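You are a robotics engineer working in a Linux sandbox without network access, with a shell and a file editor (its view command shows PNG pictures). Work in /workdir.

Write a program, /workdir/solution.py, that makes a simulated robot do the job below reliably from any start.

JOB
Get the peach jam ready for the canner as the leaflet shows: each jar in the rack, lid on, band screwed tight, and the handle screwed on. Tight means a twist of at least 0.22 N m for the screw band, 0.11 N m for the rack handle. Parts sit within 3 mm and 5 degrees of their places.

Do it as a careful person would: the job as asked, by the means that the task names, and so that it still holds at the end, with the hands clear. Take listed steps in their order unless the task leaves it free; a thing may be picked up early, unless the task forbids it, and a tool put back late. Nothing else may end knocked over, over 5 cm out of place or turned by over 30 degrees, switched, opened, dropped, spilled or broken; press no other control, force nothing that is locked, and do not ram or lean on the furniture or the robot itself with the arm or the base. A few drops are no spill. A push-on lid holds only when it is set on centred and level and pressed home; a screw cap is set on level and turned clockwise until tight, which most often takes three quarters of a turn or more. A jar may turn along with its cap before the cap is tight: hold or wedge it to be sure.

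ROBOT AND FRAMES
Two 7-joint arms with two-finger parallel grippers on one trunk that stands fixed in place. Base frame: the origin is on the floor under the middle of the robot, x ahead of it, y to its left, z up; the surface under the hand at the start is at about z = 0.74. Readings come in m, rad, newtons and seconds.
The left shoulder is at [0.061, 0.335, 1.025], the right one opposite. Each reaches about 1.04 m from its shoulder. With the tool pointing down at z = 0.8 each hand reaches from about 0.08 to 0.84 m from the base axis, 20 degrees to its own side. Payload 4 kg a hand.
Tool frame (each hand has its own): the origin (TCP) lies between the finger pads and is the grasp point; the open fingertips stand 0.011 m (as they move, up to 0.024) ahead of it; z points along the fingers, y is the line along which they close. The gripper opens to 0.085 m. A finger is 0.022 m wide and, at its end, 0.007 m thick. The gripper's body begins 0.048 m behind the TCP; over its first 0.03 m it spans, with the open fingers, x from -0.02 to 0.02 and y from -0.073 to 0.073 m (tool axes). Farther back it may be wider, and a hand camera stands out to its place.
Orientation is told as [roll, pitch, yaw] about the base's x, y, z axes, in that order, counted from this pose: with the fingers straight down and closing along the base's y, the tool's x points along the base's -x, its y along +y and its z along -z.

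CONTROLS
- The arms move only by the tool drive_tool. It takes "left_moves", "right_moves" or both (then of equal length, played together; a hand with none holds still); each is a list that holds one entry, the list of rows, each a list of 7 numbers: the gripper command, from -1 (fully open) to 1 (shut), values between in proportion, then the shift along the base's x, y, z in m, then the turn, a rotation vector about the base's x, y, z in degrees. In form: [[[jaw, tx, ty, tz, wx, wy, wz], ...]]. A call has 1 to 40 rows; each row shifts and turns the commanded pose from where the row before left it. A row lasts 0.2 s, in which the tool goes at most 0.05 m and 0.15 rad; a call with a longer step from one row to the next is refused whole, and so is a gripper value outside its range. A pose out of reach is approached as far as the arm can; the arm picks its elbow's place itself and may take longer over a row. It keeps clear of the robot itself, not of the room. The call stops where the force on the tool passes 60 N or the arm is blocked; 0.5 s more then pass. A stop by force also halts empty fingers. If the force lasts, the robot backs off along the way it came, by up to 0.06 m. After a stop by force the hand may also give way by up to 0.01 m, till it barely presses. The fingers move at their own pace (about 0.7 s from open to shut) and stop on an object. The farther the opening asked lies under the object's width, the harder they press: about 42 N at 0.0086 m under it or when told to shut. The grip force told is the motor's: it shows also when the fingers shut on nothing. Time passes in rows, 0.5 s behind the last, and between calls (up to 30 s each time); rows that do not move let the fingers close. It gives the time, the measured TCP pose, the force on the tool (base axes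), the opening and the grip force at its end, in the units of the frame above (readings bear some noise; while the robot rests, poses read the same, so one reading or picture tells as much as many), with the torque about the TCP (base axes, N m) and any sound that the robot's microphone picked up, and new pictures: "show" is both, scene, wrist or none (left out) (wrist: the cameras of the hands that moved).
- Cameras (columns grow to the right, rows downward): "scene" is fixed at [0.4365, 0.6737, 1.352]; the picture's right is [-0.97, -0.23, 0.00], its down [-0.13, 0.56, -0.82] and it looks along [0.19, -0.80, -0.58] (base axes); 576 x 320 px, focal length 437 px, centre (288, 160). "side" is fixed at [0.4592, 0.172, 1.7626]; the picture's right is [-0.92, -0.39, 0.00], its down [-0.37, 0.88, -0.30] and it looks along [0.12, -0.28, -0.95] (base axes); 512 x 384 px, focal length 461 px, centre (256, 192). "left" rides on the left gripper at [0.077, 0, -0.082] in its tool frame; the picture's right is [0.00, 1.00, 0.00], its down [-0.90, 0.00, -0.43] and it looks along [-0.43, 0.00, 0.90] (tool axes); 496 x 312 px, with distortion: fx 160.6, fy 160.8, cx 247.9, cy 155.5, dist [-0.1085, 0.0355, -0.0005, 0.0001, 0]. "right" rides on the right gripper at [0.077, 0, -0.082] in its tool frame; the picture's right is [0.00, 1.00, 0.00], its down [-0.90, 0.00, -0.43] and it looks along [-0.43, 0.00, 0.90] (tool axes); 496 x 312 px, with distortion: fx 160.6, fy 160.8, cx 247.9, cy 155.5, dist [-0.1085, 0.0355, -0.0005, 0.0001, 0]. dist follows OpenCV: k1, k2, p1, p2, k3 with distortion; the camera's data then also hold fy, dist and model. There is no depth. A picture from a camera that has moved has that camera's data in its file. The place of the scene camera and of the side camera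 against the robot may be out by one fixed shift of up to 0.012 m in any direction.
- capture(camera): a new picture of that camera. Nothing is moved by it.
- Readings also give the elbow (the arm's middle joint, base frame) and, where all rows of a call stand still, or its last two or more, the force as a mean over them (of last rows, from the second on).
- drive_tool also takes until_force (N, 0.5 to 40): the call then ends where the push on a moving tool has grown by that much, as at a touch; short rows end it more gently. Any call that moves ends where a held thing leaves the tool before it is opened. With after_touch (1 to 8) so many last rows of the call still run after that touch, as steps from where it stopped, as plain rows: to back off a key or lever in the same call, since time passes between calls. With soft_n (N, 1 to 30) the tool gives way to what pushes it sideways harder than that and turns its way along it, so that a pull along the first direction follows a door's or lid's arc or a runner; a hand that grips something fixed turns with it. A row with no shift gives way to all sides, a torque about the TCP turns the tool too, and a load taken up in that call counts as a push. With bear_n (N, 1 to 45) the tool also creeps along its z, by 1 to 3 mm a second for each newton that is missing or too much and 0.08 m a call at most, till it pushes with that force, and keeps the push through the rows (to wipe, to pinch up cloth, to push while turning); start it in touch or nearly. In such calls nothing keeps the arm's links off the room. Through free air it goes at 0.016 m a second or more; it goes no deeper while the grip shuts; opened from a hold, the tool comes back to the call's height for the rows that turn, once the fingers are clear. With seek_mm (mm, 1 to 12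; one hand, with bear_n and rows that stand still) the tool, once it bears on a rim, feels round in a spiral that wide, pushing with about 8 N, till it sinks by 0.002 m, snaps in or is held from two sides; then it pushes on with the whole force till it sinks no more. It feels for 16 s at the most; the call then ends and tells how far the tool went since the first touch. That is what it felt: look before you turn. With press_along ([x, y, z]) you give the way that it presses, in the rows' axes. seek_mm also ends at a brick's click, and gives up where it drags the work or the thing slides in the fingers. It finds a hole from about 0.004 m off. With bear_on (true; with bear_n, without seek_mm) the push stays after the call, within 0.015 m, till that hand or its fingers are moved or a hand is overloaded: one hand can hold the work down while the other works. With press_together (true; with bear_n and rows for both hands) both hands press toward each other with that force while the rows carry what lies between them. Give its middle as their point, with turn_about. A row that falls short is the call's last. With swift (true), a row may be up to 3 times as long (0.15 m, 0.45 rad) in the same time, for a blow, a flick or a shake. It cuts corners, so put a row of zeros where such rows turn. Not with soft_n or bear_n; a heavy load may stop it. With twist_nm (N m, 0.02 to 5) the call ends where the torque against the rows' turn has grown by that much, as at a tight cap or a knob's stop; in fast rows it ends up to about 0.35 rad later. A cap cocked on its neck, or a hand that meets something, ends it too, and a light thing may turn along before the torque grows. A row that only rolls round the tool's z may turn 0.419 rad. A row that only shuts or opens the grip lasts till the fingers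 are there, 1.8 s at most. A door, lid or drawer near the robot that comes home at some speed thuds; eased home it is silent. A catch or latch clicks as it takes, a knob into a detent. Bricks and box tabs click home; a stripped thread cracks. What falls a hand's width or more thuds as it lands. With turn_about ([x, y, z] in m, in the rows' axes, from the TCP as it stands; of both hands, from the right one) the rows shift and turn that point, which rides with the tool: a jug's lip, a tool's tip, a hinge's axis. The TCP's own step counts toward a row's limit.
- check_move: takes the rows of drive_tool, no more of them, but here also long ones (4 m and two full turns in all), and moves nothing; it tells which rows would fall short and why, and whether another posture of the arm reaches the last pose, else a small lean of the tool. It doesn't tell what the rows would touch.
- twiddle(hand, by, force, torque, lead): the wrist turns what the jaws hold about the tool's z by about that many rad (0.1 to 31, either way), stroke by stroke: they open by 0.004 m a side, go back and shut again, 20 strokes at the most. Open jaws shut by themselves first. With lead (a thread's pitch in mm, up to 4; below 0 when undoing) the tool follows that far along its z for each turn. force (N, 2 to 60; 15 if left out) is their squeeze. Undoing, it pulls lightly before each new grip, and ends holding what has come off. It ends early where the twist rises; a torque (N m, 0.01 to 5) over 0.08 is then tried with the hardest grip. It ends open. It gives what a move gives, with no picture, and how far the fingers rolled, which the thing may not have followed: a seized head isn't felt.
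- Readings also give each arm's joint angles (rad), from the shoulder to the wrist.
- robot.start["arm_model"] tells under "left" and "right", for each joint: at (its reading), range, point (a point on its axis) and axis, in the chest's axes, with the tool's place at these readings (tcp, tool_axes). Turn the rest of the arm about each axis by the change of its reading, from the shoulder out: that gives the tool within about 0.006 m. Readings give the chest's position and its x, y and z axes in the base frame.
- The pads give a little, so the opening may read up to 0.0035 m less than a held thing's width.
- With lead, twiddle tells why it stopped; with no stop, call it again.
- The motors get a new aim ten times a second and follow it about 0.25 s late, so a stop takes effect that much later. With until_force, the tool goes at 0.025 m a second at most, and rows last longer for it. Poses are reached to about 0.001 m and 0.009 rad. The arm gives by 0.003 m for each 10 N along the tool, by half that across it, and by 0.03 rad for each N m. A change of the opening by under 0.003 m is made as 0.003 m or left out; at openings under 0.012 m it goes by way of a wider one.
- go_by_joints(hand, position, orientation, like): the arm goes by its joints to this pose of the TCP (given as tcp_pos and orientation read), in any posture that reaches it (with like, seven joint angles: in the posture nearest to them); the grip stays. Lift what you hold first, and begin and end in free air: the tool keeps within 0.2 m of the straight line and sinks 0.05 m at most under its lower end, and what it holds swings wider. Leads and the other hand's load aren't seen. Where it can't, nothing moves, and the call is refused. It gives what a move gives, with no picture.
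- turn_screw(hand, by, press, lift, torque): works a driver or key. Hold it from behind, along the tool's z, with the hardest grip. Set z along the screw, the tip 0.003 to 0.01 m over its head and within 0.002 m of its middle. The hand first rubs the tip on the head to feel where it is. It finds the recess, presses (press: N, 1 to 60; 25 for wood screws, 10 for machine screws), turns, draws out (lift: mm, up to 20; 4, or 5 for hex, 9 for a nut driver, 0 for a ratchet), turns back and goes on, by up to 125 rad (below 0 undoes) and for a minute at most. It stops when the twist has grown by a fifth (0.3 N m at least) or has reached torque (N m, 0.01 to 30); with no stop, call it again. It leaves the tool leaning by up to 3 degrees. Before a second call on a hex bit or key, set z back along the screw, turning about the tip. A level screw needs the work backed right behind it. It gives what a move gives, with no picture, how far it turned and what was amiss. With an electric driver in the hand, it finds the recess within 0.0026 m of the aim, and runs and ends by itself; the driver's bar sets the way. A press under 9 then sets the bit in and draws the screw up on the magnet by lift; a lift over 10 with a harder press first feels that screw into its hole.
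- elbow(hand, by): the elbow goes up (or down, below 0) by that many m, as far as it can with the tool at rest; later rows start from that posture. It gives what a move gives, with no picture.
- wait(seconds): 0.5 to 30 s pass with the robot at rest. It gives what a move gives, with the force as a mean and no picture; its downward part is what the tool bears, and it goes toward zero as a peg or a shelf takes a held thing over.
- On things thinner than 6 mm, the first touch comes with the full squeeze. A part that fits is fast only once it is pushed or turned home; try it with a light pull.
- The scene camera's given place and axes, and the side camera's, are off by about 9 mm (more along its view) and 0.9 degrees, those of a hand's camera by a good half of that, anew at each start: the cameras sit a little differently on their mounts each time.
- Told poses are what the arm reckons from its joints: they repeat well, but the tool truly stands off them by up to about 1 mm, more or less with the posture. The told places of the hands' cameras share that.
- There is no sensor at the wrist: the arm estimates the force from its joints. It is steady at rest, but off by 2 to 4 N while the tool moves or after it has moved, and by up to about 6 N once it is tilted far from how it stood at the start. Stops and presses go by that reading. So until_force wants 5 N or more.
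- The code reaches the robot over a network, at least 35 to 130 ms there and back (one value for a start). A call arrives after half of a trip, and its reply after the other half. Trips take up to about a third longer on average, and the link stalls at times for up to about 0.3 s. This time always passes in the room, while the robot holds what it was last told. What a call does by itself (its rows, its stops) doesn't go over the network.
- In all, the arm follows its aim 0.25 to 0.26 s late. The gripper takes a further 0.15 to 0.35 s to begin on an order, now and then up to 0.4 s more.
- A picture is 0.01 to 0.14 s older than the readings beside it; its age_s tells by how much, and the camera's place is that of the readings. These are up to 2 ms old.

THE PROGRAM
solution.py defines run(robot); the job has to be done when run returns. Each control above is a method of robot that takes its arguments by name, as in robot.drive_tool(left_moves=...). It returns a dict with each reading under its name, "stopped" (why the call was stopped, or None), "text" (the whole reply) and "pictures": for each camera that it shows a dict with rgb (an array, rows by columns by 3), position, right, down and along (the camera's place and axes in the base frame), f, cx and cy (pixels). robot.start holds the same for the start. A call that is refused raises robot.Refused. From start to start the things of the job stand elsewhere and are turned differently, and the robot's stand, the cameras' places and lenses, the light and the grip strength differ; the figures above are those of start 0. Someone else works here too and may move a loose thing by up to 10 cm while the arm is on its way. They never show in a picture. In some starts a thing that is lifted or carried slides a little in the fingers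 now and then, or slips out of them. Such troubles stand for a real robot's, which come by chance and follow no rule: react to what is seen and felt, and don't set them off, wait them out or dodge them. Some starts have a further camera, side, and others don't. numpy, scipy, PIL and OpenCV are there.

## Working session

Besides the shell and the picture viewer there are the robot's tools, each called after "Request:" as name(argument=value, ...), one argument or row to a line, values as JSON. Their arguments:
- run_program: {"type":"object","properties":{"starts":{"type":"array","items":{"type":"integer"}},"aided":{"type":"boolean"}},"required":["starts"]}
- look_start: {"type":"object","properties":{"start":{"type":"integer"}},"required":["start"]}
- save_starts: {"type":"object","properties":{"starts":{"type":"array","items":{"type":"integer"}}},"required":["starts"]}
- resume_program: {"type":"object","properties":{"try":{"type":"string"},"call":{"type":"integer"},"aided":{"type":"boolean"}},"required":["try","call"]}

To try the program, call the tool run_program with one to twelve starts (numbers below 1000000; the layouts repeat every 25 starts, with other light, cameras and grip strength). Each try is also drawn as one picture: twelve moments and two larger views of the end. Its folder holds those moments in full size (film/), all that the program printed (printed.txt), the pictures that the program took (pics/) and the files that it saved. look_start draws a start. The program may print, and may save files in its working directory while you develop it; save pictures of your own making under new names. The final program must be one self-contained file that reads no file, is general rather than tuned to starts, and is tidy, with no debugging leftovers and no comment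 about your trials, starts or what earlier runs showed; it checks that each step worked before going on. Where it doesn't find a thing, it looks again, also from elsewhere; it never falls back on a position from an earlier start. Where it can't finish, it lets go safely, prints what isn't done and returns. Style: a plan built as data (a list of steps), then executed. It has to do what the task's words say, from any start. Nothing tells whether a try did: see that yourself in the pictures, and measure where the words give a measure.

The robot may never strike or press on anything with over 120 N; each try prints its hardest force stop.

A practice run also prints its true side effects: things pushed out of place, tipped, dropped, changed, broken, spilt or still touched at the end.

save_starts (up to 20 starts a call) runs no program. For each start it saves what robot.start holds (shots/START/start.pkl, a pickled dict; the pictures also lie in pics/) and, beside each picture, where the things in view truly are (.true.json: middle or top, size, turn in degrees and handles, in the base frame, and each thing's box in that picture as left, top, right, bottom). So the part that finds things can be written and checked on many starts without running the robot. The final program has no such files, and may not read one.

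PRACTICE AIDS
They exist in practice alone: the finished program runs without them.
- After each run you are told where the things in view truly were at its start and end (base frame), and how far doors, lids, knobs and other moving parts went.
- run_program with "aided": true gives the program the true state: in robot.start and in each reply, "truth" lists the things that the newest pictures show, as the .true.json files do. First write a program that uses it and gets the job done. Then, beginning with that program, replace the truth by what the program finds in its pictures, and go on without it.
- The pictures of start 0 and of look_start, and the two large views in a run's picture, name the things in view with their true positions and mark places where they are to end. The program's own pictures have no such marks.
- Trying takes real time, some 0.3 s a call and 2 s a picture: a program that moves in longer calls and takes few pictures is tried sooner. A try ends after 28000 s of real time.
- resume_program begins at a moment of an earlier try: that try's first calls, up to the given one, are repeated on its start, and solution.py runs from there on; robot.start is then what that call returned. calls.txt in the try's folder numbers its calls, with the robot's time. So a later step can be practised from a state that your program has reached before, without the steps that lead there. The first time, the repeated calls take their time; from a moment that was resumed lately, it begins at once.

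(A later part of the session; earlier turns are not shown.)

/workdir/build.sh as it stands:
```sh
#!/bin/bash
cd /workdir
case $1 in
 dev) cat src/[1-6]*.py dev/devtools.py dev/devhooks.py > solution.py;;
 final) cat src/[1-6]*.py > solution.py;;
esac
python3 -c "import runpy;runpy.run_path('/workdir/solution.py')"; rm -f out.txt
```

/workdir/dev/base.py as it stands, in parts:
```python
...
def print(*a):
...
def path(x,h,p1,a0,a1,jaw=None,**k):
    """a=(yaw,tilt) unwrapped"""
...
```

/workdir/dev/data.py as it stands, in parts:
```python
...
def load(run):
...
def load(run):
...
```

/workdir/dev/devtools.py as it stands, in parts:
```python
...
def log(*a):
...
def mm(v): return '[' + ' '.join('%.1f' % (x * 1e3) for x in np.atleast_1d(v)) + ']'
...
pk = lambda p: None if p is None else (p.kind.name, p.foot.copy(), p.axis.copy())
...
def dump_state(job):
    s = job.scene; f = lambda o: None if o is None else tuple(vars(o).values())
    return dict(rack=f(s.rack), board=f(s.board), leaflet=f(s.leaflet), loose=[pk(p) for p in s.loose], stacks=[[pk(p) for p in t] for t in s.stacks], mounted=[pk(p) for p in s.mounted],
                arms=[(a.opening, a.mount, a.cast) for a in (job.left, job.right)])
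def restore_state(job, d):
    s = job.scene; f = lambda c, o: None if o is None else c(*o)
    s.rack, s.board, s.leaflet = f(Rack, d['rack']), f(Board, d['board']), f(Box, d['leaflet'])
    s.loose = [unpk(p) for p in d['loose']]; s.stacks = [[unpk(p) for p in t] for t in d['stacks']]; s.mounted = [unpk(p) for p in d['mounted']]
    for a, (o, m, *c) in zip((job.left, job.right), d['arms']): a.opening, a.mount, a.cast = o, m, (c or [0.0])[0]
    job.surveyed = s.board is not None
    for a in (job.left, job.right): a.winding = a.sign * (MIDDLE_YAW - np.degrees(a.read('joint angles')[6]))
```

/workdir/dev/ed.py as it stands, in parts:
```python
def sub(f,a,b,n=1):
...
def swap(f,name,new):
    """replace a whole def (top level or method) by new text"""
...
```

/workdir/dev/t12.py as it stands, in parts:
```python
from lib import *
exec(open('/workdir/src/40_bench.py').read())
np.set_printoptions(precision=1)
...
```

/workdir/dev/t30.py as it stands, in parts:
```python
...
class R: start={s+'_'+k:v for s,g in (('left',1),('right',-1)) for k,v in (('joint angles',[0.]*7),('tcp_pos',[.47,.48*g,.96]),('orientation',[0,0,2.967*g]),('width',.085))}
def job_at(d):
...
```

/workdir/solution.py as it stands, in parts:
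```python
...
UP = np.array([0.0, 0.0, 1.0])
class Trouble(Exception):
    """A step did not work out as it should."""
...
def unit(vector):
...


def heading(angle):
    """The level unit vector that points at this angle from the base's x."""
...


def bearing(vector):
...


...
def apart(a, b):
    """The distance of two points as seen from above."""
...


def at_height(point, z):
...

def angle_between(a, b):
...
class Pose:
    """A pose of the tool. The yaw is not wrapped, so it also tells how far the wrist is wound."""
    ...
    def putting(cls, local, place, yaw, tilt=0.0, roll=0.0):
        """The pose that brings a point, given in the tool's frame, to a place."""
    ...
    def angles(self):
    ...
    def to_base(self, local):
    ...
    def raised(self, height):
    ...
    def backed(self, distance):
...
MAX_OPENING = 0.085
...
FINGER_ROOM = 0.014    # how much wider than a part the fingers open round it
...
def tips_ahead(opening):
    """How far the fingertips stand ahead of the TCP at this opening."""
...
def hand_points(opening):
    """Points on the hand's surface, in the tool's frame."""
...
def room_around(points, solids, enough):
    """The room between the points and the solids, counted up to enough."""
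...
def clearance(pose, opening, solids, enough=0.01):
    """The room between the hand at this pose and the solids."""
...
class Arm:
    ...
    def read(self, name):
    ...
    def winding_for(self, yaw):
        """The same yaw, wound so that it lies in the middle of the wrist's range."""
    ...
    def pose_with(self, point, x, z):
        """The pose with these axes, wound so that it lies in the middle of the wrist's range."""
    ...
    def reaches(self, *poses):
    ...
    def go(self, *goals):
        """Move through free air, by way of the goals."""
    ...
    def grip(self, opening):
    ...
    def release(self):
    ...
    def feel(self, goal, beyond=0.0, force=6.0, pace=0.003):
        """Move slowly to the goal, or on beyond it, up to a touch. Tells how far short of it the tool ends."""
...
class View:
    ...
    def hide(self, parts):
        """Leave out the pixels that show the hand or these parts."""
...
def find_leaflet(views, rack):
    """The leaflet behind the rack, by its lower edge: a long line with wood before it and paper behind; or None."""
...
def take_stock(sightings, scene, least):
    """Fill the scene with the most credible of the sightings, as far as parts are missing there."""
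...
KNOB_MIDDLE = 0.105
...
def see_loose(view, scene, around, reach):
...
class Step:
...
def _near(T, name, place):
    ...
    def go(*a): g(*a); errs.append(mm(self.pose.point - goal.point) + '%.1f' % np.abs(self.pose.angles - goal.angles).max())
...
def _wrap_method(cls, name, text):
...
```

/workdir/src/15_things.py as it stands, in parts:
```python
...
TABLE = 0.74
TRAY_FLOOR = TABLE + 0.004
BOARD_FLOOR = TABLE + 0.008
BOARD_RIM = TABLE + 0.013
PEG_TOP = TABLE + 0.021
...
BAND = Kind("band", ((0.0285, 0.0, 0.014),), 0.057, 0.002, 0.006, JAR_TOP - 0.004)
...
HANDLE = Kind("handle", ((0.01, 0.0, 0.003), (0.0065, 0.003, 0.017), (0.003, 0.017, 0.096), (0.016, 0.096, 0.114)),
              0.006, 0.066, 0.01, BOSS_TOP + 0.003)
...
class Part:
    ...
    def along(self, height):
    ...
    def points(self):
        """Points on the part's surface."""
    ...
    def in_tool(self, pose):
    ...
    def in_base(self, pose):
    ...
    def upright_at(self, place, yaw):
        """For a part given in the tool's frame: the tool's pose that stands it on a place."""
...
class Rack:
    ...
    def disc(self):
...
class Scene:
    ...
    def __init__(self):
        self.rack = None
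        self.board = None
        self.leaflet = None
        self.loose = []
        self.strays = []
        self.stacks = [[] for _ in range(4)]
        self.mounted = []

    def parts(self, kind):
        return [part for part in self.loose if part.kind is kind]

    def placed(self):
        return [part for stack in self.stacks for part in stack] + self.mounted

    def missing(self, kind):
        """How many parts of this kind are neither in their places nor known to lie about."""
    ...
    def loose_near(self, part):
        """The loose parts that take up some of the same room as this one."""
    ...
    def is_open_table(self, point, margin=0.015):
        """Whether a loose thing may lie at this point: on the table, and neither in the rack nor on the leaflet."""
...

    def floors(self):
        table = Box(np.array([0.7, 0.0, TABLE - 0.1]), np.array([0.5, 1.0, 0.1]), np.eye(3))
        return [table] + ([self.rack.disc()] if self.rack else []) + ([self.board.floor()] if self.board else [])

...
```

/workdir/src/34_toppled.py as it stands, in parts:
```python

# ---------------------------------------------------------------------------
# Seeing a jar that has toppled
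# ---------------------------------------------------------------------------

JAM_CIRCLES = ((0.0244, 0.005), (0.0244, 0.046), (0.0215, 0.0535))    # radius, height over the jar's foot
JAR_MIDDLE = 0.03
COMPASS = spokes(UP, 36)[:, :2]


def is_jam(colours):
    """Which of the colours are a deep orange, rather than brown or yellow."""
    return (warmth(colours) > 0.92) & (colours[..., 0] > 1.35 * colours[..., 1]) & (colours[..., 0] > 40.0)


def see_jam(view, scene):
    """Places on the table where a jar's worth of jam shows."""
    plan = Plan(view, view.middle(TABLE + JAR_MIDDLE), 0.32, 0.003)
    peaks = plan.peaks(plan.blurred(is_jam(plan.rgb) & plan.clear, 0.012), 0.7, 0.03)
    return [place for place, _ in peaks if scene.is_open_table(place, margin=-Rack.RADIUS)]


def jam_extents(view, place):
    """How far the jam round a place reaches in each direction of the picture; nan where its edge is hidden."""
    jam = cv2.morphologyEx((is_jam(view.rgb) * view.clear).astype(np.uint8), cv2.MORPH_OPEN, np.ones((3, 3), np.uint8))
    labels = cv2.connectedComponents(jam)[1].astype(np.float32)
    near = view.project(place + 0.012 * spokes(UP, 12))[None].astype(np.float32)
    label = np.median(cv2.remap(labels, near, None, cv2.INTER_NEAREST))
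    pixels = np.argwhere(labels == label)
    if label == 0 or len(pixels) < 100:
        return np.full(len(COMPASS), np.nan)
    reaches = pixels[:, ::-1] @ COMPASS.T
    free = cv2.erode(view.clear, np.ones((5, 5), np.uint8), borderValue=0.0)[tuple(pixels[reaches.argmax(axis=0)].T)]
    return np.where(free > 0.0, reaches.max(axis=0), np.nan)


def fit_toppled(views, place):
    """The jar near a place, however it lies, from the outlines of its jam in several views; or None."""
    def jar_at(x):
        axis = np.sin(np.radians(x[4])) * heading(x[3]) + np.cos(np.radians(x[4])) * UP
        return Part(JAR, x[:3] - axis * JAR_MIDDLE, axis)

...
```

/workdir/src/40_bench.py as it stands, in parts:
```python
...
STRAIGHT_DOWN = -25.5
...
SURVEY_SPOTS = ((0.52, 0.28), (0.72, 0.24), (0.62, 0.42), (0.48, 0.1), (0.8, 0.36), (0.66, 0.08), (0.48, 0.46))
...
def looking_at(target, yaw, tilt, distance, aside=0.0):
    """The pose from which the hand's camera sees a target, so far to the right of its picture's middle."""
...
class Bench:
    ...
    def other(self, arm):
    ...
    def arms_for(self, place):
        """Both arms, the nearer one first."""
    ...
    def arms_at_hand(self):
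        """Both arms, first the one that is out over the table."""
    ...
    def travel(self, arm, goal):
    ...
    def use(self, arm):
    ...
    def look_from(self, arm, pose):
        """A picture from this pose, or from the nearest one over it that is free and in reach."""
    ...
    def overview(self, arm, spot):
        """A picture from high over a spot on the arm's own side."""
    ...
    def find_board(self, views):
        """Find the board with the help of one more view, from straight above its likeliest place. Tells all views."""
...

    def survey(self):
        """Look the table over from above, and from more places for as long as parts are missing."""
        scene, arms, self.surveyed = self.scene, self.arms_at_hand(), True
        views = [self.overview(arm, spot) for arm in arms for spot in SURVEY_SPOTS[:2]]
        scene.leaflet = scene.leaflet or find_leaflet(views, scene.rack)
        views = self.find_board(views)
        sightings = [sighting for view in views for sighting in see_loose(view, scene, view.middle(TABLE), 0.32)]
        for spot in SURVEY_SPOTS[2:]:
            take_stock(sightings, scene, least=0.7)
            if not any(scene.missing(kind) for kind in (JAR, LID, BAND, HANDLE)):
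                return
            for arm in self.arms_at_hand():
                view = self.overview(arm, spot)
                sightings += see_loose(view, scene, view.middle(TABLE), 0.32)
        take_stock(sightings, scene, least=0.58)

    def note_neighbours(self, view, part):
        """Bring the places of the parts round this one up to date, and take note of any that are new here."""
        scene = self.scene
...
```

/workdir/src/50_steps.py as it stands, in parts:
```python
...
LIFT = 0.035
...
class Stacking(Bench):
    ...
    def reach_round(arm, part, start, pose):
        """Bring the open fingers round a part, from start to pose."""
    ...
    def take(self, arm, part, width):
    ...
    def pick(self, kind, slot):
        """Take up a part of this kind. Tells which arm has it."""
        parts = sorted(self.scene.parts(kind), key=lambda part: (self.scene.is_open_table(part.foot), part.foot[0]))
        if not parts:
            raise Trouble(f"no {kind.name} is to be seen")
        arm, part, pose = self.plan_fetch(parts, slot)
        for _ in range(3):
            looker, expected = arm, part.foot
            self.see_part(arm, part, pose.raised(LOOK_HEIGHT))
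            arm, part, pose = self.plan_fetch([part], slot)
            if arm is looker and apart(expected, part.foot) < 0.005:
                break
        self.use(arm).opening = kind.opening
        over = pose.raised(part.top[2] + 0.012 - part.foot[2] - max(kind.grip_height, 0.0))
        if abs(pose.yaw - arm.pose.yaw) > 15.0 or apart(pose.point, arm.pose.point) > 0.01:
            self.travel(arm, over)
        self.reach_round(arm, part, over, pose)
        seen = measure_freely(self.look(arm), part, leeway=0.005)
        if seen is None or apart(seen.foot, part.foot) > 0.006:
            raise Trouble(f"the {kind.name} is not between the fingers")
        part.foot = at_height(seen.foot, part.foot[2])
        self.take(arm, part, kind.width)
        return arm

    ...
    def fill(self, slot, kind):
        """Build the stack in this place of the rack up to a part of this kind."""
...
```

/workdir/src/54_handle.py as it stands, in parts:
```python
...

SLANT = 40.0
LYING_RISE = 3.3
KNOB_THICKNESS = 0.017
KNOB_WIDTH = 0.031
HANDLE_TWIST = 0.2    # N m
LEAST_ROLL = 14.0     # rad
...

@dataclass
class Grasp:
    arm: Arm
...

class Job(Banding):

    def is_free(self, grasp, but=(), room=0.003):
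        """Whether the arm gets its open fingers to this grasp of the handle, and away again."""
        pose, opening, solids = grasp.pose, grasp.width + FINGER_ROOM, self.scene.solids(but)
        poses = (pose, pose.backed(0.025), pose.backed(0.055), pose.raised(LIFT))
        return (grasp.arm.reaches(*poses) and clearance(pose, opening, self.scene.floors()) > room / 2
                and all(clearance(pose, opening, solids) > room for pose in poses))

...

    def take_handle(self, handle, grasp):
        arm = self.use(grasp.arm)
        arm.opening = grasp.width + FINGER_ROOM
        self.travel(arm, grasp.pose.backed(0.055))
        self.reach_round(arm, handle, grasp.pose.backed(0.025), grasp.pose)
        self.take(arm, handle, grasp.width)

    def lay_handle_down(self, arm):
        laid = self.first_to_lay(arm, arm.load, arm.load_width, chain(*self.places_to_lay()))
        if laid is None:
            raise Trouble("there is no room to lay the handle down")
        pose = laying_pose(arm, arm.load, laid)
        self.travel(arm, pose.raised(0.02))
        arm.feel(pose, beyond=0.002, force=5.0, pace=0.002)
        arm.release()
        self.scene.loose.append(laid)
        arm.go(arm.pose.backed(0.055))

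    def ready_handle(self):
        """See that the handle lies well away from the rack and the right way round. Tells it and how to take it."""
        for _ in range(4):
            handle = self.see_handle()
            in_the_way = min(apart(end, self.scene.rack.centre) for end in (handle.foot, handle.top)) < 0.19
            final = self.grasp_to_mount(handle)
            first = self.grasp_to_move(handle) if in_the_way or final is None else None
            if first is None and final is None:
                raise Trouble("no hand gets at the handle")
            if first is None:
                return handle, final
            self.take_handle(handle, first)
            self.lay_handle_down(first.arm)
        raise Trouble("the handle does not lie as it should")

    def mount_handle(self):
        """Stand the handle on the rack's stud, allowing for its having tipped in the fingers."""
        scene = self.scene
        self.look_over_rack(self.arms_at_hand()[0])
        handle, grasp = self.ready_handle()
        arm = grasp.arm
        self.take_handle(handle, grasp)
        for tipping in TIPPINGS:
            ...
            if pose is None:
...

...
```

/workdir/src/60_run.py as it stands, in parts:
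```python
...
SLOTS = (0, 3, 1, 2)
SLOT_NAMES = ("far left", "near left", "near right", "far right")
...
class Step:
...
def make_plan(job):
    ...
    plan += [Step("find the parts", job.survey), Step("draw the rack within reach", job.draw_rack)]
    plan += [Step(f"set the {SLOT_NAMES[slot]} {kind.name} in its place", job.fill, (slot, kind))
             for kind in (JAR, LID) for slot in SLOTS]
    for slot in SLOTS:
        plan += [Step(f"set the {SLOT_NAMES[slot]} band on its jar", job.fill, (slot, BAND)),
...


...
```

```bash
cd /workdir && python3 - <<'EOF'
import sys,re
sys.path.insert(0,'dev')
from ed import sub, swap
s=open('src/54_handle.py').read()
a=s.index('@dataclass\nclass Grasp:'); b=s.index('class Job(Banding):')
s=s[:a]+s[b:]
open('src/54_handle.py','w').write(s)

open('src/53_lying.py','w').write('''

# ---------------------------------------------------------------------------
# Taking what lies on its side, and standing a toppled jar up
# ---------------------------------------------------------------------------

SLANT = 40.0
KNOB_THICKNESS = 0.017
KNOB_WIDTH = 0.031
STANDING_SLANTS = (50.0, 40.0, 60.0, 70.0, 80.0, 30.0)
TURNING_SLANTS = (0.0, 15.0, -15.0, 30.0, -30.0)


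@dataclass
class Grasp:
    arm: Arm
    pose: Pose
    width: float

    @classmethod
    def of(cls, arm, part, way, slant=SLANT, flip=1.0, height=HANDLE.grip_height):
        """Coming across the part this way and so far from its foot, with the fingers slanted toward the foot."""
        width = KNOB_WIDTH if height >= KNOB_MIDDLE else part.kind.width
        cos, sin = np.cos(np.radians(slant)), np.sin(np.radians(slant))
        x, z = -flip * (part.axis * cos + way * sin), way * cos - part.axis * sin
        point = part.along(height) - z * (tips_ahead(width) - (0.01 if part.kind is JAR else 0.005))
        return cls(arm, arm.pose_with(point, x, z), width)

    @classmethod
    def of_faces(cls, arm, handle, way, flip):
        """Taking the nearer half of the handle's knob by its faces."""
        point = handle.along(KNOB_MIDDLE) - way * (tips_ahead(KNOB_THICKNESS) + 0.0045)
        return cls(arm, arm.pose_with(point, np.cross(flip * handle.axis, way), way), KNOB_THICKNESS)

    def fits(self, part):
        """Whether the closing fingers meet no other piece of the part first."""
        return clearance(self.pose, self.width + 0.004, part.solids()) > 0.001


def down_across(axis):
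    return unit(np.cross(axis, np.cross(axis, UP)))


def ways_across(part):
    """The directions in which the fingers may come across a part, the better ones first."""
    if part.lean < 20.0:
        return [heading(angle) for angle in sorted(range(-120, 121, 15), key=abs)]
    return [Rotation.from_rotvec(part.axis * roll, degrees=True).apply(down_across(part.axis))
            for roll in sorted(range(-40, 41, 10), key=abs)]


def laying_pose(arm, held, laid):
    """The pose in which a part, held as it is, lies as laid, with the hand over it."""
    def frame(axis, way):
        return np.column_stack([axis, way, np.cross(axis, way)])

    axes = frame(laid.axis, down_across(laid.axis)) @ frame(held.axis, -down_across(held.axis)).T
    return arm.pose_with(laid.foot - axes @ held.foot, axes[:, 0], axes[:, 2])


class Righting(Banding):

    def is_free(self, grasp, but=(), room=0.003):
        """Whether the arm gets its open fingers to this grasp, and away again."""
        pose, opening, solids = grasp.pose, grasp.width + FINGER_ROOM, self.scene.solids(but)
        poses = (pose, pose.backed(0.025), pose.backed(0.055), pose.raised(LIFT))
        return (grasp.arm.reaches(*poses) and clearance(pose, opening, self.scene.floors()) > room / 2
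                and all(clearance(pose, opening, solids) > room for pose in poses))

    def take_with(self, grasp, part):
        arm = self.use(grasp.arm)
        arm.opening = grasp.width + FINGER_ROOM
        self.travel(arm, grasp.pose.backed(0.055))
        self.reach_round(arm, part, grasp.pose.backed(0.035 if part.kind is JAR else 0.025), grasp.pose)
        self.take(arm, part, grasp.width)

    def lay_down(self, arm, laid, pose):
        """Let the load go in this pose, in which it is as laid."""
        self.travel(arm, pose.raised(0.02))
        arm.feel(pose, beyond=0.006 if laid.kind is JAR else 0.002, force=5.0, pace=0.002)
        arm.release()
        self.scene.loose.append(laid)
        arm.go(arm.pose.backed(0.055))

    def plan_move(self, jar, goals, slants, but):
        """A grasp of a toppled jar, the goal to which it can be brought, and the pose that sets it there; or None."""
        def is_clear(arm, pose):
            return (pose.to_base(hand_points(JAR.opening))[:, 2].min() > TRAY_RIM
                    and self.is_free(Grasp(arm, pose, JAR.width), but, room=0.005))

        goals = [goal for goal in goals if room_around(goal.points(), self.scene.solids(but), 0.006) >= 0.006]
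        for way, slant, arm, flip in product(ways_across(jar), slants, self.arms_for(jar.foot), (1.0, -1.0)):
            grasp = Grasp.of(arm, jar, way, slant, flip, JAR_MIDDLE)
            held = jar.in_tool(grasp.pose)
            yaws = sorted(arm.yaws, key=lambda yaw: abs(yaw - grasp.pose.yaw))
            for goal in goals if is_clear(arm, grasp.pose) else ():
                poses = [laying_pose(arm, held, goal)] if goal.lean else [held.upright_at(goal.foot, y) for y in yaws]
                pose = next((pose for pose in poses if is_clear(arm, pose)), None)
                if pose:
                    return grasp, goal, pose
        return None

    def plan_righting(self, jar):
        """A move that stands a toppled jar on the tray, or else one that lays it so that it can be; or None."""
        stands = [Part(JAR, foot) for foot in self.scene.stands]
        move = self.plan_move(jar, stands, STANDING_SLANTS, [jar])
        for direction, stand in product((180.0, 135.0, 225.0, 90.0, 270.0), stands):
            laid = Part(JAR, stand.along(JAR.width / 2) - JAR_MIDDLE * heading(direction), heading(direction))
            if move is None and self.plan_move(laid, stands, STANDING_SLANTS[:2], [jar]):
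                move = self.plan_move(jar, [laid], TURNING_SLANTS, [jar])
        return move

    def see_toppled(self, jar):
        """A toppled jar, measured from close by and from several sides."""
        scene, middle = self.scene, jar.along(JAR_MIDDLE)
        arm = self.use(self.arms_for(middle)[0])
        arm.opening = MAX_OPENING
        views = [self.look_from(arm, looking_at(middle, yaw * arm.sign, tilt, 0.19))
                 for yaw, tilt in ((270.0, 0.0), (210.0, -5.0), (180.0, STRAIGHT_DOWN), (150.0, -5.0), (90.0, 0.0))]
        scene.loose.remove(jar)
        seen = fit_toppled(scene.without_jars(views), middle)
        if seen is None:
            raise Trouble("the toppled jar is not where it was")
        scene.loose.append(seen)
        return seen

    def stand_up(self, jar):
        """Stand a toppled jar on the tray, if there is room to do so."""
        for _ in range(3):
            jar = self.see_toppled(jar)
            move = self.plan_righting(jar) if jar in self.scene.toppled() else None
            if move is None:
                return
            grasp, laid, pose = move
            self.take_with(grasp, jar)
            self.lay_down(grasp.arm, laid, pose)
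            jar = laid

    def place_jar(self, slot):
        for jar in self.scene.toppled():
            self.stand_up(jar)
        self.fill(slot, JAR)
''')
f='src/54_handle.py'
sub(f,'SLANT = 40.0\n','')
sub(f,'KNOB_THICKNESS = 0.017\nKNOB_WIDTH = 0.031\n','')
sub(f,'class Job(Banding):','class Job(Righting):')
swap(f,'is_free','XXX'); sub(f,'XXX\n\n','')
swap(f,'take_handle','XXX'); sub(f,'XXX\n\n','')
sub(f,'self.take_handle(handle, first)','self.take_with(first, handle)')
sub(f,'self.take_handle(handle, grasp)','self.take_with(grasp, handle)')
sub(f,'''        pose = laying_pose(arm, arm.load, laid)
        self.travel(arm, pose.raised(0.02))
        arm.feel(pose, beyond=0.002, force=5.0, pace=0.002)
        arm.release()
        self.scene.loose.append(laid)
        arm.go(arm.pose.backed(0.055))
''','''        self.lay_down(arm, laid, laying_pose(arm, arm.load, laid))
''')
f='src/15_things.py'
sub(f,'TRAY_FLOOR = TABLE + 0.004\n','TRAY_FLOOR = TABLE + 0.004\nTRAY_RIM = TABLE + 0.01\n')
sub(f,'''        self.mounted = []

''','''        self.mounted = []
        self.stands = []    # where the jars stood on their tray

''')
sub(f,'''    def placed(self):''','''    def toppled(self):
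        return [jar for jar in self.parts(JAR) if jar.lean > 10.0]

    def placed(self):''')
sub(f,'''    def floors(self):''','''    def without_jars(self, views):
        """The views, with the jars that are known left out."""
        for view in views:
            view.hide([part for part in self.loose + self.placed() if part.kind is JAR])
        return views

    def floors(self):''')
f='src/50_steps.py'
sub(f,'''        parts = sorted(self.scene.parts(kind), key=lambda part: (self.scene.is_open_table(part.foot), part.foot[0]))
        if not parts:
            raise Trouble(f"no {kind.name} is to be seen")
''','''        parts = [part for part in self.scene.parts(kind) if part not in self.scene.toppled()]
        parts.sort(key=lambda part: (self.scene.is_open_table(part.foot), part.foot[0]))
        if not parts:
            raise Trouble(f"no upright {kind.name} is to be seen")
''')
f='src/40_bench.py'
swap(f,'survey','''
    def survey(self):
        """Look the table over from above, and from more places for as long as parts are missing."""
        scene, arms, self.surveyed = self.scene, self.arms_at_hand(), True
        views = [self.overview(arm, spot) for arm in arms for spot in SURVEY_SPOTS[:2]]
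        scene.leaflet = scene.leaflet or find_leaflet(views, scene.rack)
        views = self.find_board(views)
        sightings = [sighting for view in views for sighting in see_loose(view, scene, view.middle(TABLE), 0.32)]
        take_stock(sightings, scene, least=0.7)
        for spot in SURVEY_SPOTS[2:]:
            if any(scene.missing(kind) for kind in (JAR, LID, BAND, HANDLE)):
                more = [self.overview(arm, spot) for arm in self.arms_at_hand()]
                views += more
                sightings += [sighting for view in more for sighting in see_loose(view, scene, view.middle(TABLE), 0.32)]
                take_stock(sightings, scene, least=0.58 if spot is SURVEY_SPOTS[-1] else 0.7)
        scene.stands = scene.stands or [jar.foot for jar in scene.parts(JAR)]
        find_toppled(views, scene)
''')
open('src/34_toppled.py','a').write('''

def find_toppled(views, scene):
    """Fill the scene with toppled jars, as far as jars are missing there."""
    tried = []
    for view in views:
        for place in see_jam(scene.without_jars([view])[0], scene) if scene.missing(JAR) else ():
            if scene.missing(JAR) and all(apart(place, other) > 0.015 for other in tried):
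                tried.append(place)
                jar = fit_toppled(scene.without_jars(views), place)
                if jar and not any(other.kind is JAR for other in scene.loose_near(jar)):
                    scene.loose.append(jar)
''')
f='src/60_run.py'
sub(f,'''    plan += [Step(f"set the {SLOT_NAMES[slot]} {kind.name} in its place", job.fill, (slot, kind))
             for kind in (JAR, LID) for slot in SLOTS]
''','''    plan += [Step(f"set the {SLOT_NAMES[slot]} jar in the rack", job.place_jar, (slot,)) for slot in SLOTS]
    plan += [Step(f"set the {SLOT_NAMES[slot]} lid on its jar", job.fill, (slot, LID)) for slot in SLOTS]
''')
sub('dev/devtools.py',"mounted=[pk(p) for p in s.mounted],","mounted=[pk(p) for p in s.mounted], stands=s.stands,")
sub('dev/devtools.py',"    job.surveyed =","    s.stands = d.get('stands') or []\n    job.surveyed =")
EOF
cat > dev/topple.py <<'EOF'

# ---- practice: lay a jar on its side, then let the program deal with it ----
def dev_topple(job, rng):
    scene = job.scene
    arm = job.pick(JAR, 0)
    centre = np.mean(scene.stands, axis=0)
    for _ in range(3000):
        place = at_height(centre + rng.uniform(-0.11, 0.11, 3), TRAY_RIM + 0.003)
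        lean = heading(rng.uniform(0, 360)); axis = np.sin(np.radians(58)) * lean + np.cos(np.radians(58)) * UP
        goal = Part(JAR, place - lean * 0.03 + UP * 0.025, axis)
        if room_around(Part(JAR, place - lean * 0.03 + UP * 0.028, lean).points(), scene.solids() + [scene.rack.disc()], 0.008) < 0.008: continue
        for flip in (1, -1):
            h = arm.load; t = flip * 58.0
            pose0 = h.upright_at(goal.foot, 0.0)
            pose = Pose.putting(h.foot, goal.foot, arm.winding_for(bearing(lean) + (0 if flip > 0 else 180)), pose0.tilt + t)
            if angle_between(h.in_base(pose).axis, axis) < 5 and job.is_free(Grasp(arm, pose, JAR.width)):
                log('TOPPLE', mm(place), round(bearing(lean)), pose.angles.round())
                job.travel(arm, pose.raised(0.02)); arm.go(pose); arm.load = None; arm.grip(MAX_OPENING); arm.go(arm.pose.backed(0.07))
                return
    raise SystemExit
def dev_jars(job):
    v = job.overview(job.left, (0.6, 0.28))
    log('JARS', [(t['centre'], t['tilt']) for t in v.truth if 'jam jar' in t['name'] and t['centre'][2] != 0.78])
_place_jar = Righting.place_jar
def _dev_place_jar(self, slot):
    n = SLOTS.index(slot)
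    if n not in _dev_place_jar.done and not self.scene.toppled():
        _dev_place_jar.done.add(n)
        if _dev_place_jar.rng is None: _dev_place_jar.rng = np.random.default_rng(int(self.left.mount[0] * 1e9) % 100000)
        if n >= 2 or _dev_place_jar.rng.random() < 0.4:
            dev_topple(self, _dev_place_jar.rng); dev_jars(self)
            raise Trouble('practice topple')
    _place_jar(self, slot)
_dev_place_jar.done = set(); _dev_place_jar.rng = None
Righting.place_jar = _dev_place_jar
def _tj(job, jar):
    T = job.link.readings.get('truth') or []
    t = _near(T, 'jar', jar.along(0.031))
    return '%s az %.0f lean %.0f' % (mm(jar.along(0.031)), bearing(jar.axis), jar.lean) + ('' if not t else ' err %s tilt %s' % (mm(jar.along(0.031) - t['centre']), t['tilt']))
_wrap_method(Righting, 'see_toppled', lambda s, r, jar: _tj(s, r) + ' was az %.0f lean %.0f' % (bearing(jar.axis), jar.lean))
_wrap_method(Righting, 'plan_righting', lambda s, r, jar: 'NONE' if r is None else '%s %s -> %s lean %.0f %s' % (r[0].arm.side, r[0].pose.angles.round(), mm(r[1].foot), r[1].lean, r[2].angles.round()))
STOP_AT = 11; MAX_TROUBLES = 12
EOF
./build.sh dev && cat dev/topple.py >> solution.py && python3 -c "import runpy;runpy.run_path('solution.py')"; sed -n 1,25p src/54_handle.py
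```

```text
# ---------------------------------------------------------------------------
# Screwing the handle on
# ---------------------------------------------------------------------------

LYING_RISE = 3.3
HANDLE_TWIST = 0.2    # N m
LEAST_ROLL = 14.0     # rad
TIPPINGS = (0.0, 5.0, -5.0, 0.0, 10.0, -10.0)
SOCKET_DEPTHS = (0.0062, 0.0105)    # between these it has taken the stud; a socket beside the stud sinks farther
KNOB_GRIP = HANDLE.seat + HANDLE.height + 0.006


class Job(Righting):

    def mounting_pose(self, arm, held):
        """The best pose that stands the held handle on the rack's stud; or None."""
        poses = [held.upright_at(at_height(self.scene.rack.centre, HANDLE.seat), yaw) for yaw in arm.yaws]
        poses = [pose for pose in poses if arm.reaches(pose.backed(0.06), pose.raised(0.09))]
        return self.best_pose(arm, poses, HANDLE.opening, self.scene.solids(), arm.sign * 30.0)

    def grasp_to_mount(self, handle, but=()):
        """A grasp with which the handle can be stood on the stud; or None."""
        for arm, way in product(self.arms_for(handle.foot), ways_across(handle)):
```

Request:
run_program(
  starts=[162,153,164,155],
  aided=true,
)

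```text
start 162: the program ran to its end; ended at 158 s after 86 calls; force stops 0; side effects: cr jar3 is still touched; picture: runs/036_start162/film.png
truly, at the start (base frame, m): small canning rack middle [0.646, -0.017, 0.757], turned -87.0 degrees; little peach jam jar middle [0.65, 0.245, 0.775], turned -90.0 degrees; flat canning lid middle [0.537, -0.222, 0.763], turned -90.0 degrees; little peach jam jar middle [0.65, 0.155, 0.775], turned -90.0 degrees; flat canning lid middle [0.537, -0.3, 0.763], turned -90.0 degrees; little peach jam jar middle [0.56, 0.245, 0.775], turned -90.0 degrees; flat canning lid middle [0.615, -0.222, 0.763], turned -90.0 degrees; little peach jam jar middle [0.56, 0.155, 0.775], turned -90.0 degrees; flat canning lid middle [0.615, -0.3, 0.763], turned -90.0 degrees; screw band middle [0.526, -0.484, 0.747], turned 79.0 degrees; screw band middle [0.782, -0.342, 0.747], turned 24.0 degrees; screw band middle [0.693, -0.222, 0.755], turned -90.0 degrees; screw band middle [0.693, -0.3, 0.755], turned -90.0 degrees; rack handle middle [0.602, -0.406, 0.761], turned -104.0 degrees; blue enamel jar tray middle [0.605, 0.2, 0.745], turned -90.0 degrees; lid drying board middle [0.615, -0.3, 0.753], turned -90.0 degrees
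truly, at the end (base frame, m): small canning rack middle [0.63, -0.017, 0.757], turned -89.0 degrees; little peach jam jar middle [0.65, 0.245, 0.775], turned -90.0 degrees; flat canning lid middle [0.537, -0.222, 0.763], turned -90.0 degrees; little peach jam jar middle [0.65, 0.155, 0.775], turned -90.0 degrees; flat canning lid middle [0.537, -0.3, 0.763], turned -90.0 degrees; little peach jam jar middle [0.672, 0.026, 0.78], turned -79.0 degrees; flat canning lid middle [0.615, -0.222, 0.763], turned -90.0 degrees; little peach jam jar middle [0.56, 0.154, 0.81], turned -90.0 degrees; flat canning lid middle [0.615, -0.3, 0.763], turned -90.0 degrees; screw band middle [0.526, -0.484, 0.747], turned 79.0 degrees; screw band middle [0.782, -0.342, 0.747], turned 24.0 degrees; screw band middle [0.693, -0.222, 0.755], turned -90.0 degrees; screw band middle [0.693, -0.3, 0.755], turned -90.0 degrees; rack handle middle [0.602, -0.406, 0.761], turned -104.0 degrees; blue enamel jar tray middle [0.605, 0.2, 0.745], turned -90.0 degrees; lid drying board middle [0.615, -0.3, 0.753], turned -90.0 degrees

start 153: the program ran to its end; ended at 108 s after 51 calls; force stops 0; side effects: cr jar3 is still touched; picture: runs/036_start153/film.png
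truly, at the start (base frame, m): small canning rack middle [0.593, 0.116, 0.757], turned -97.0 degrees; little peach jam jar middle [0.6, 0.395, 0.775], turned -90.0 degrees; flat canning lid middle [0.487, -0.072, 0.763], turned -90.0 degrees; little peach jam jar middle [0.6, 0.305, 0.775], turned -90.0 degrees; flat canning lid middle [0.487, -0.15, 0.763], turned -90.0 degrees; little peach jam jar middle [0.51, 0.395, 0.775], turned -90.0 degrees; flat canning lid middle [0.565, -0.072, 0.763], turned -90.0 degrees; little peach jam jar middle [0.51, 0.305, 0.775], turned -90.0 degrees; flat canning lid middle [0.565, -0.15, 0.763], turned -90.0 degrees; screw band middle [0.397, -0.208, 0.747], turned 10.0 degrees; screw band middle [0.581, -0.242, 0.755], turned -101.0 degrees; screw band middle [0.643, -0.072, 0.755], turned -90.0 degrees; screw band middle [0.643, -0.15, 0.755], turned -90.0 degrees; rack handle middle [0.723, -0.236, 0.753], turned -30.0 degrees; lid drying board middle [0.565, -0.15, 0.753], turned -90.0 degrees; blue enamel jar tray middle [0.555, 0.35, 0.745], turned -90.0 degrees
truly, at the end (base frame, m): small canning rack middle [0.593, 0.116, 0.757], turned -97.0 degrees; little peach jam jar middle [0.6, 0.395, 0.775], turned -90.0 degrees; flat canning lid middle [0.487, -0.072, 0.763], turned -90.0 degrees; little peach jam jar middle [0.6, 0.305, 0.775], turned -90.0 degrees; flat canning lid middle [0.487, -0.15, 0.763], turned -90.0 degrees; little peach jam jar middle [0.51, 0.395, 0.775], turned -90.0 degrees; flat canning lid middle [0.565, -0.072, 0.763], turned -90.0 degrees; little peach jam jar middle [0.51, 0.304, 0.81], turned -90.0 degrees; flat canning lid middle [0.565, -0.15, 0.763], turned -90.0 degrees;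 screw band middle [0.397, -0.208, 0.747], turned 10.0 degrees; screw band middle [0.581, -0.242, 0.755], turned -101.0 degrees; screw band middle [0.643, -0.072, 0.755], turned -90.0 degrees; screw band middle [0.643, -0.15, 0.755], turned -90.0 degrees; rack handle middle [0.723, -0.236, 0.753], turned -30.0 degrees; blue enamel jar tray middle [0.555, 0.35, 0.745], turned -90.0 degrees; small yellow t-shirt middle [0.812, 0.541, 0.774], its own corners (two of the hem, then the upper outer ends) [[0.812, 0.472, 0.742], [0.812, 0.529, 0.741], [0.906, 0.57, 0.741], [0.73, 0.482, 0.745]], the middle of its top edge [0.817, 0.632, 0.741], 21% lying open

start 164: the program ran to its end; ended at 125 s after 63 calls; force stops 0; side effects: cr jar3 is still touched; picture: runs/036_start164/film.png
truly, at the start (base frame, m): small canning rack middle [0.697, 0.127, 0.757], turned -86.0 degrees; little peach jam jar middle [0.7, 0.395, 0.775], turned -90.0 degrees; flat canning lid middle [0.587, -0.072, 0.763], turned -90.0 degrees; little peach jam jar middle [0.7, 0.305, 0.775], turned -90.0 degrees; flat canning lid middle [0.587, -0.15, 0.763], turned -90.0 degrees; little peach jam jar middle [0.61, 0.395, 0.775], turned -90.0 degrees; flat canning lid middle [0.665, -0.072, 0.763], turned -90.0 degrees; little peach jam jar middle [0.61, 0.305, 0.775], turned -90.0 degrees; flat canning lid middle [0.665, -0.15, 0.763], turned -90.0 degrees; screw band middle [0.505, -0.243, 0.747], turned 86.0 degrees; screw band middle [0.665, -0.228, 0.755], turned -90.0 degrees; screw band middle [0.743, -0.072, 0.755], turned -90.0 degrees; screw band middle [0.747, -0.16, 0.755], turned -157.0 degrees; rack handle middle [0.82, -0.249, 0.753], turned -9.0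 degrees; lid drying board middle [0.665, -0.15, 0.753], turned -90.0 degrees; blue enamel jar tray middle [0.655, 0.35, 0.745], turned -90.0 degrees
truly, at the end (base frame, m): small canning rack middle [0.66, 0.127, 0.757], turned -84.0 degrees; little peach jam jar middle [0.7, 0.395, 0.775], turned -90.0 degrees; flat canning lid middle [0.587, -0.072, 0.763], turned -90.0 degrees; little peach jam jar middle [0.7, 0.305, 0.775], turned -90.0 degrees; flat canning lid middle [0.587, -0.15, 0.763], turned -90.0 degrees; little peach jam jar middle [0.61, 0.395, 0.775], turned -90.0 degrees; flat canning lid middle [0.665, -0.072, 0.763], turned -90.0 degrees; little peach jam jar middle [0.609, 0.304, 0.809], turned -90.0 degrees; flat canning lid middle [0.665, -0.15, 0.763], turned -90.0 degrees; screw band middle [0.505, -0.243, 0.747], turned 86.0 degrees; screw band middle [0.665, -0.228, 0.755], turned -90.0 degrees; screw band middle [0.743, -0.072, 0.755], turned -90.0 degrees; screw band middle [0.747, -0.16, 0.755], turned -157.0 degrees; rack handle middle [0.82, -0.249, 0.753], turned -9.0 degrees; blue enamel jar tray middle [0.655, 0.35, 0.745], turned -90.0 degrees; small yellow t-shirt middle [0.912, 0.541, 0.774], its own corners (two of the hem, then the upper outer ends) [[0.912, 0.472, 0.742], [0.912, 0.529, 0.741], [1.006, 0.57, 0.741], [0.83, 0.482, 0.745]], the middle of its top edge [0.917, 0.632, 0.741], 21% lying open

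start 155: the program ran to its end; ended at 115 s after 54 calls; force stops 0; side effects: cr jar2 is still touched; picture: runs/036_start155/film.png
truly, at the start (base frame, m): small canning rack middle [0.599, -0.017, 0.757], turned -91.0 degrees; little peach jam jar middle [0.591, 0.249, 0.775], turned -88.0 degrees; flat canning lid middle [0.487, -0.222, 0.763], turned -90.0 degrees; little peach jam jar middle [0.594, 0.159, 0.775], turned -88.0 degrees; flat canning lid middle [0.487, -0.3, 0.763], turned -90.0 degrees; little peach jam jar middle [0.5, 0.246, 0.775], turned -88.0 degrees; flat canning lid middle [0.565, -0.222, 0.763], turned -90.0 degrees; little peach jam jar middle [0.503, 0.155, 0.775], turned -88.0 degrees; flat canning lid middle [0.565, -0.3, 0.763], turned -90.0 degrees; screw band middle [0.448, -0.475, 0.747], turned 1.0 degrees; screw band middle [0.565, -0.378, 0.755], turned -90.0 degrees; screw band middle [0.643, -0.222, 0.755], turned -90.0 degrees; screw band middle [0.643, -0.3, 0.755], turned -90.0 degrees; rack handle middle [0.71, -0.364, 0.757], turned 18.0 degrees; blue enamel jar tray middle [0.547, 0.202, 0.745], turned -88.0 degrees; lid drying board middle [0.565, -0.3, 0.753], turned -90.0 degrees
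truly, at the end (base frame, m): small canning rack middle [0.599, -0.017, 0.757], turned -91.0 degrees; little peach jam jar middle [0.591, 0.249, 0.775], turned -88.0 degrees; flat canning lid middle [0.487, -0.222, 0.763], turned -90.0 degrees; little peach jam jar middle [0.594, 0.159, 0.775], turned -88.0 degrees; flat canning lid middle [0.487, -0.3, 0.763], turned -90.0 degrees; little peach jam jar middle [0.499, 0.246, 0.81], turned -88.0 degrees; flat canning lid middle [0.565, -0.222, 0.763], turned -90.0 degrees; little peach jam jar middle [0.503, 0.155, 0.775], turned -88.0 degrees; flat canning lid middle [0.565, -0.3, 0.763], turned -90.0 degrees; screw band middle [0.448, -0.475, 0.747], turned 1.0 degrees; screw band middle [0.565, -0.378, 0.755], turned -90.0 degrees; screw band middle [0.643, -0.222, 0.755], turned -90.0 degrees; screw band middle [0.643, -0.3, 0.755], turned -90.0 degrees; rack handle middle [0.71, -0.364, 0.757], turned 18.0 degrees; blue enamel jar tray middle [0.547, 0.202, 0.745], turned -88.0 degrees; lid drying board middle [0.565, -0.3, 0.753], turned -90.0 degrees
```

```bash
cd /workdir && sed -i 's/bearing(lean) + (0 if flip > 0 else 180)/bearing(lean) + (180 if flip > 0 else 0)/' dev/topple.py && cd dev && cat > t43.py <<'EOF'
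from t30 import *
exec(open('topple.py').read().split('def dev_jars')[0])
D=load('036_start162'); d=D[-1]; j=job_at(d); arm=j.left
jar=min(j.scene.parts(JAR),key=lambda p:apart(p.foot,d['pose'][0])); j.scene.loose.remove(jar); arm.load=jar.in_tool(Pose(*d['pose'])); load0=arm.load
j.pick=lambda *a: arm; j.travel=lambda *a:None; arm.go=lambda *a:None; arm.grip=lambda *a:None
R.start.update(); arm.link.readings['left_orientation']=[0,0,3.]
for s in range(4): arm.load=load0; dev_topple(j,np.random.default_rng(s))
# planning check: lying jars in all directions, with the other jars gone / present
for keep in (False,True):
  base=list(j.scene.loose)
  for c in ([0.69,0.28],[0.56,0.155],[0.5,0.22],[0.6,0.34]):
    out=[]
    for az in range(0,360,45):
        p=Part(JAR,np.array([*c,0.772])-0.03*heading(az),heading(az))
        j.scene.loose=[q for q in base if keep or q.kind is not JAR]+[p]
        t=time.time(); m=j.plan_righting(p)
        out.append('%d:%s(%.0fs)'%(az,'-' if m is None else m[0].arm.side[0]+('S' if m[1].lean==0 else 'T%.0f'%bearing(m[1].axis))+'%.0f/%.0f'%(m[0].pose.tilt,m[2].tilt),time.time()-t))
    print(keep,c,*out)
  j.scene.loose=base
EOF
python3 t43.py
```

```text
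TOPPLE [500.6 118.2 753.0] -127 [53. 58.  0.]
TOPPLE [523.8 179.5 753.0] 94 [274.  58.   0.]
TOPPLE [564.3 294.2 753.0] -110 [70. 58.  0.]
TOPPLE [513.2 142.9 753.0] -150 [30. 58.  0.]
False [0.69, 0.28] 0:lT135-0/-0(1s) 45:lT180-0/-0(0s) 90:lS-50/40(0s) 135:lS-50/40(0s) 180:lS-50/40(0s) 225:lS-50/40(0s) 270:lS-50/40(0s) 315:lT180-0/-0(0s)
False [0.56, 0.155] 0:lS30/-60(0s) 45:lS40/-50(0s) 90:lS-50/40(0s) 135:lS-50/40(0s) 180:rS-50/40(0s) 225:lS-50/40(0s) 270:lS-50/40(0s) 315:lT180-0/-0(0s)
False [0.5, 0.22] 0:lS30/-60(0s) 45:lS-50/40(0s) 90:lS-50/40(0s) 135:lS30/-60(0s) 180:rS-50/40(0s) 225:lS-50/40(0s) 270:lS-50/40(0s) 315:lS40/-50(0s)
False [0.6, 0.34] 0:lT18015/15(0s) 45:lS30/-60(0s) 90:lS-50/40(0s) 135:lS-50/40(0s) 180:rS-50/40(0s) 225:lS-50/40(0s) 270:lS-50/40(0s) 315:lS30/-60(0s)
True [0.69, 0.28] 0:-(1s) 45:lT180-0/-0(0s) 90:-(2s) 135:-(2s) 180:-(1s) 225:lT180-0/-0(0s) 270:-(2s) 315:-(2s)
True [0.56, 0.155] 0:rT180-0/-0(0s) 45:lT180-0/-0(0s) 90:lS-50/40(0s) 135:lS-50/40(0s) 180:rS-50/40(0s) 225:lS-50/40(0s) 270:lS-50/40(0s) 315:lT180-0/-0(0s)
True [0.5, 0.22] 0:rT180-0/-0(0s) 45:lS-50/40(0s) 90:lS-50/40(0s) 135:lS30/-60(0s) 180:rS-50/40(0s) 225:lS-50/40(0s) 270:lS-50/40(0s) 315:lS40/-50(0s)
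True [0.6, 0.34] 0:lT18015/15(0s) 45:lS30/-60(0s) 90:lS-50/40(0s) 135:lS-50/40(0s) 180:rS-50/40(0s) 225:lS-50/40(0s) 270:lS40/-50(0s) 315:lT180-0/-0(0s)
```

```bash
cd /workdir && python3 - <<'EOF'
import sys
sys.path.insert(0,'dev')
from ed import sub
sub('src/53_lying.py','for way, slant, arm, flip in product(ways_across(jar), slants, self.arms_for(jar.foot), (1.0, -1.0)):','for arm, way, slant, flip in product(self.arms_for(jar.foot), ways_across(jar), slants, (1.0, -1.0)):')
sub('dev/topple.py','''    _place_jar(self, slot)
''','''    elif self.scene.toppled() and n % 2 and (n, 1) not in _dev_place_jar.done:
        _dev_place_jar.done.add((n, 1)); rng = _dev_place_jar.rng
        jar = self.see_toppled(self.scene.toppled()[0]); centre = np.mean(self.scene.stands, axis=0); goals = []
        for _ in range(12):
            d = heading(rng.uniform(-70, 70)); goal = Part(JAR, at_height(centre + rng.uniform(-0.13, 0.13, 3), 0.773) - 0.03 * d, d)
            if room_around(goal.points(), [self.scene.rack.disc()], 0.002) >= 0.002: goals.append(goal)
        move = self.plan_move(jar, goals, TURNING_SLANTS, [jar])
        if move:
            log('RELAY', mm(move[1].along(0.03)), round(bearing(move[1].axis)))
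            self.take_with(move[0], jar); self.lay_down(move[0].arm, *move[1:]); dev_jars(self)
            raise Trouble('practice relay')
    _place_jar(self, slot)
''')
EOF
./build.sh dev && cat dev/topple.py >> solution.py && python3 -c "import runpy;runpy.run_path('solution.py')"
```

```text
(no output)
```

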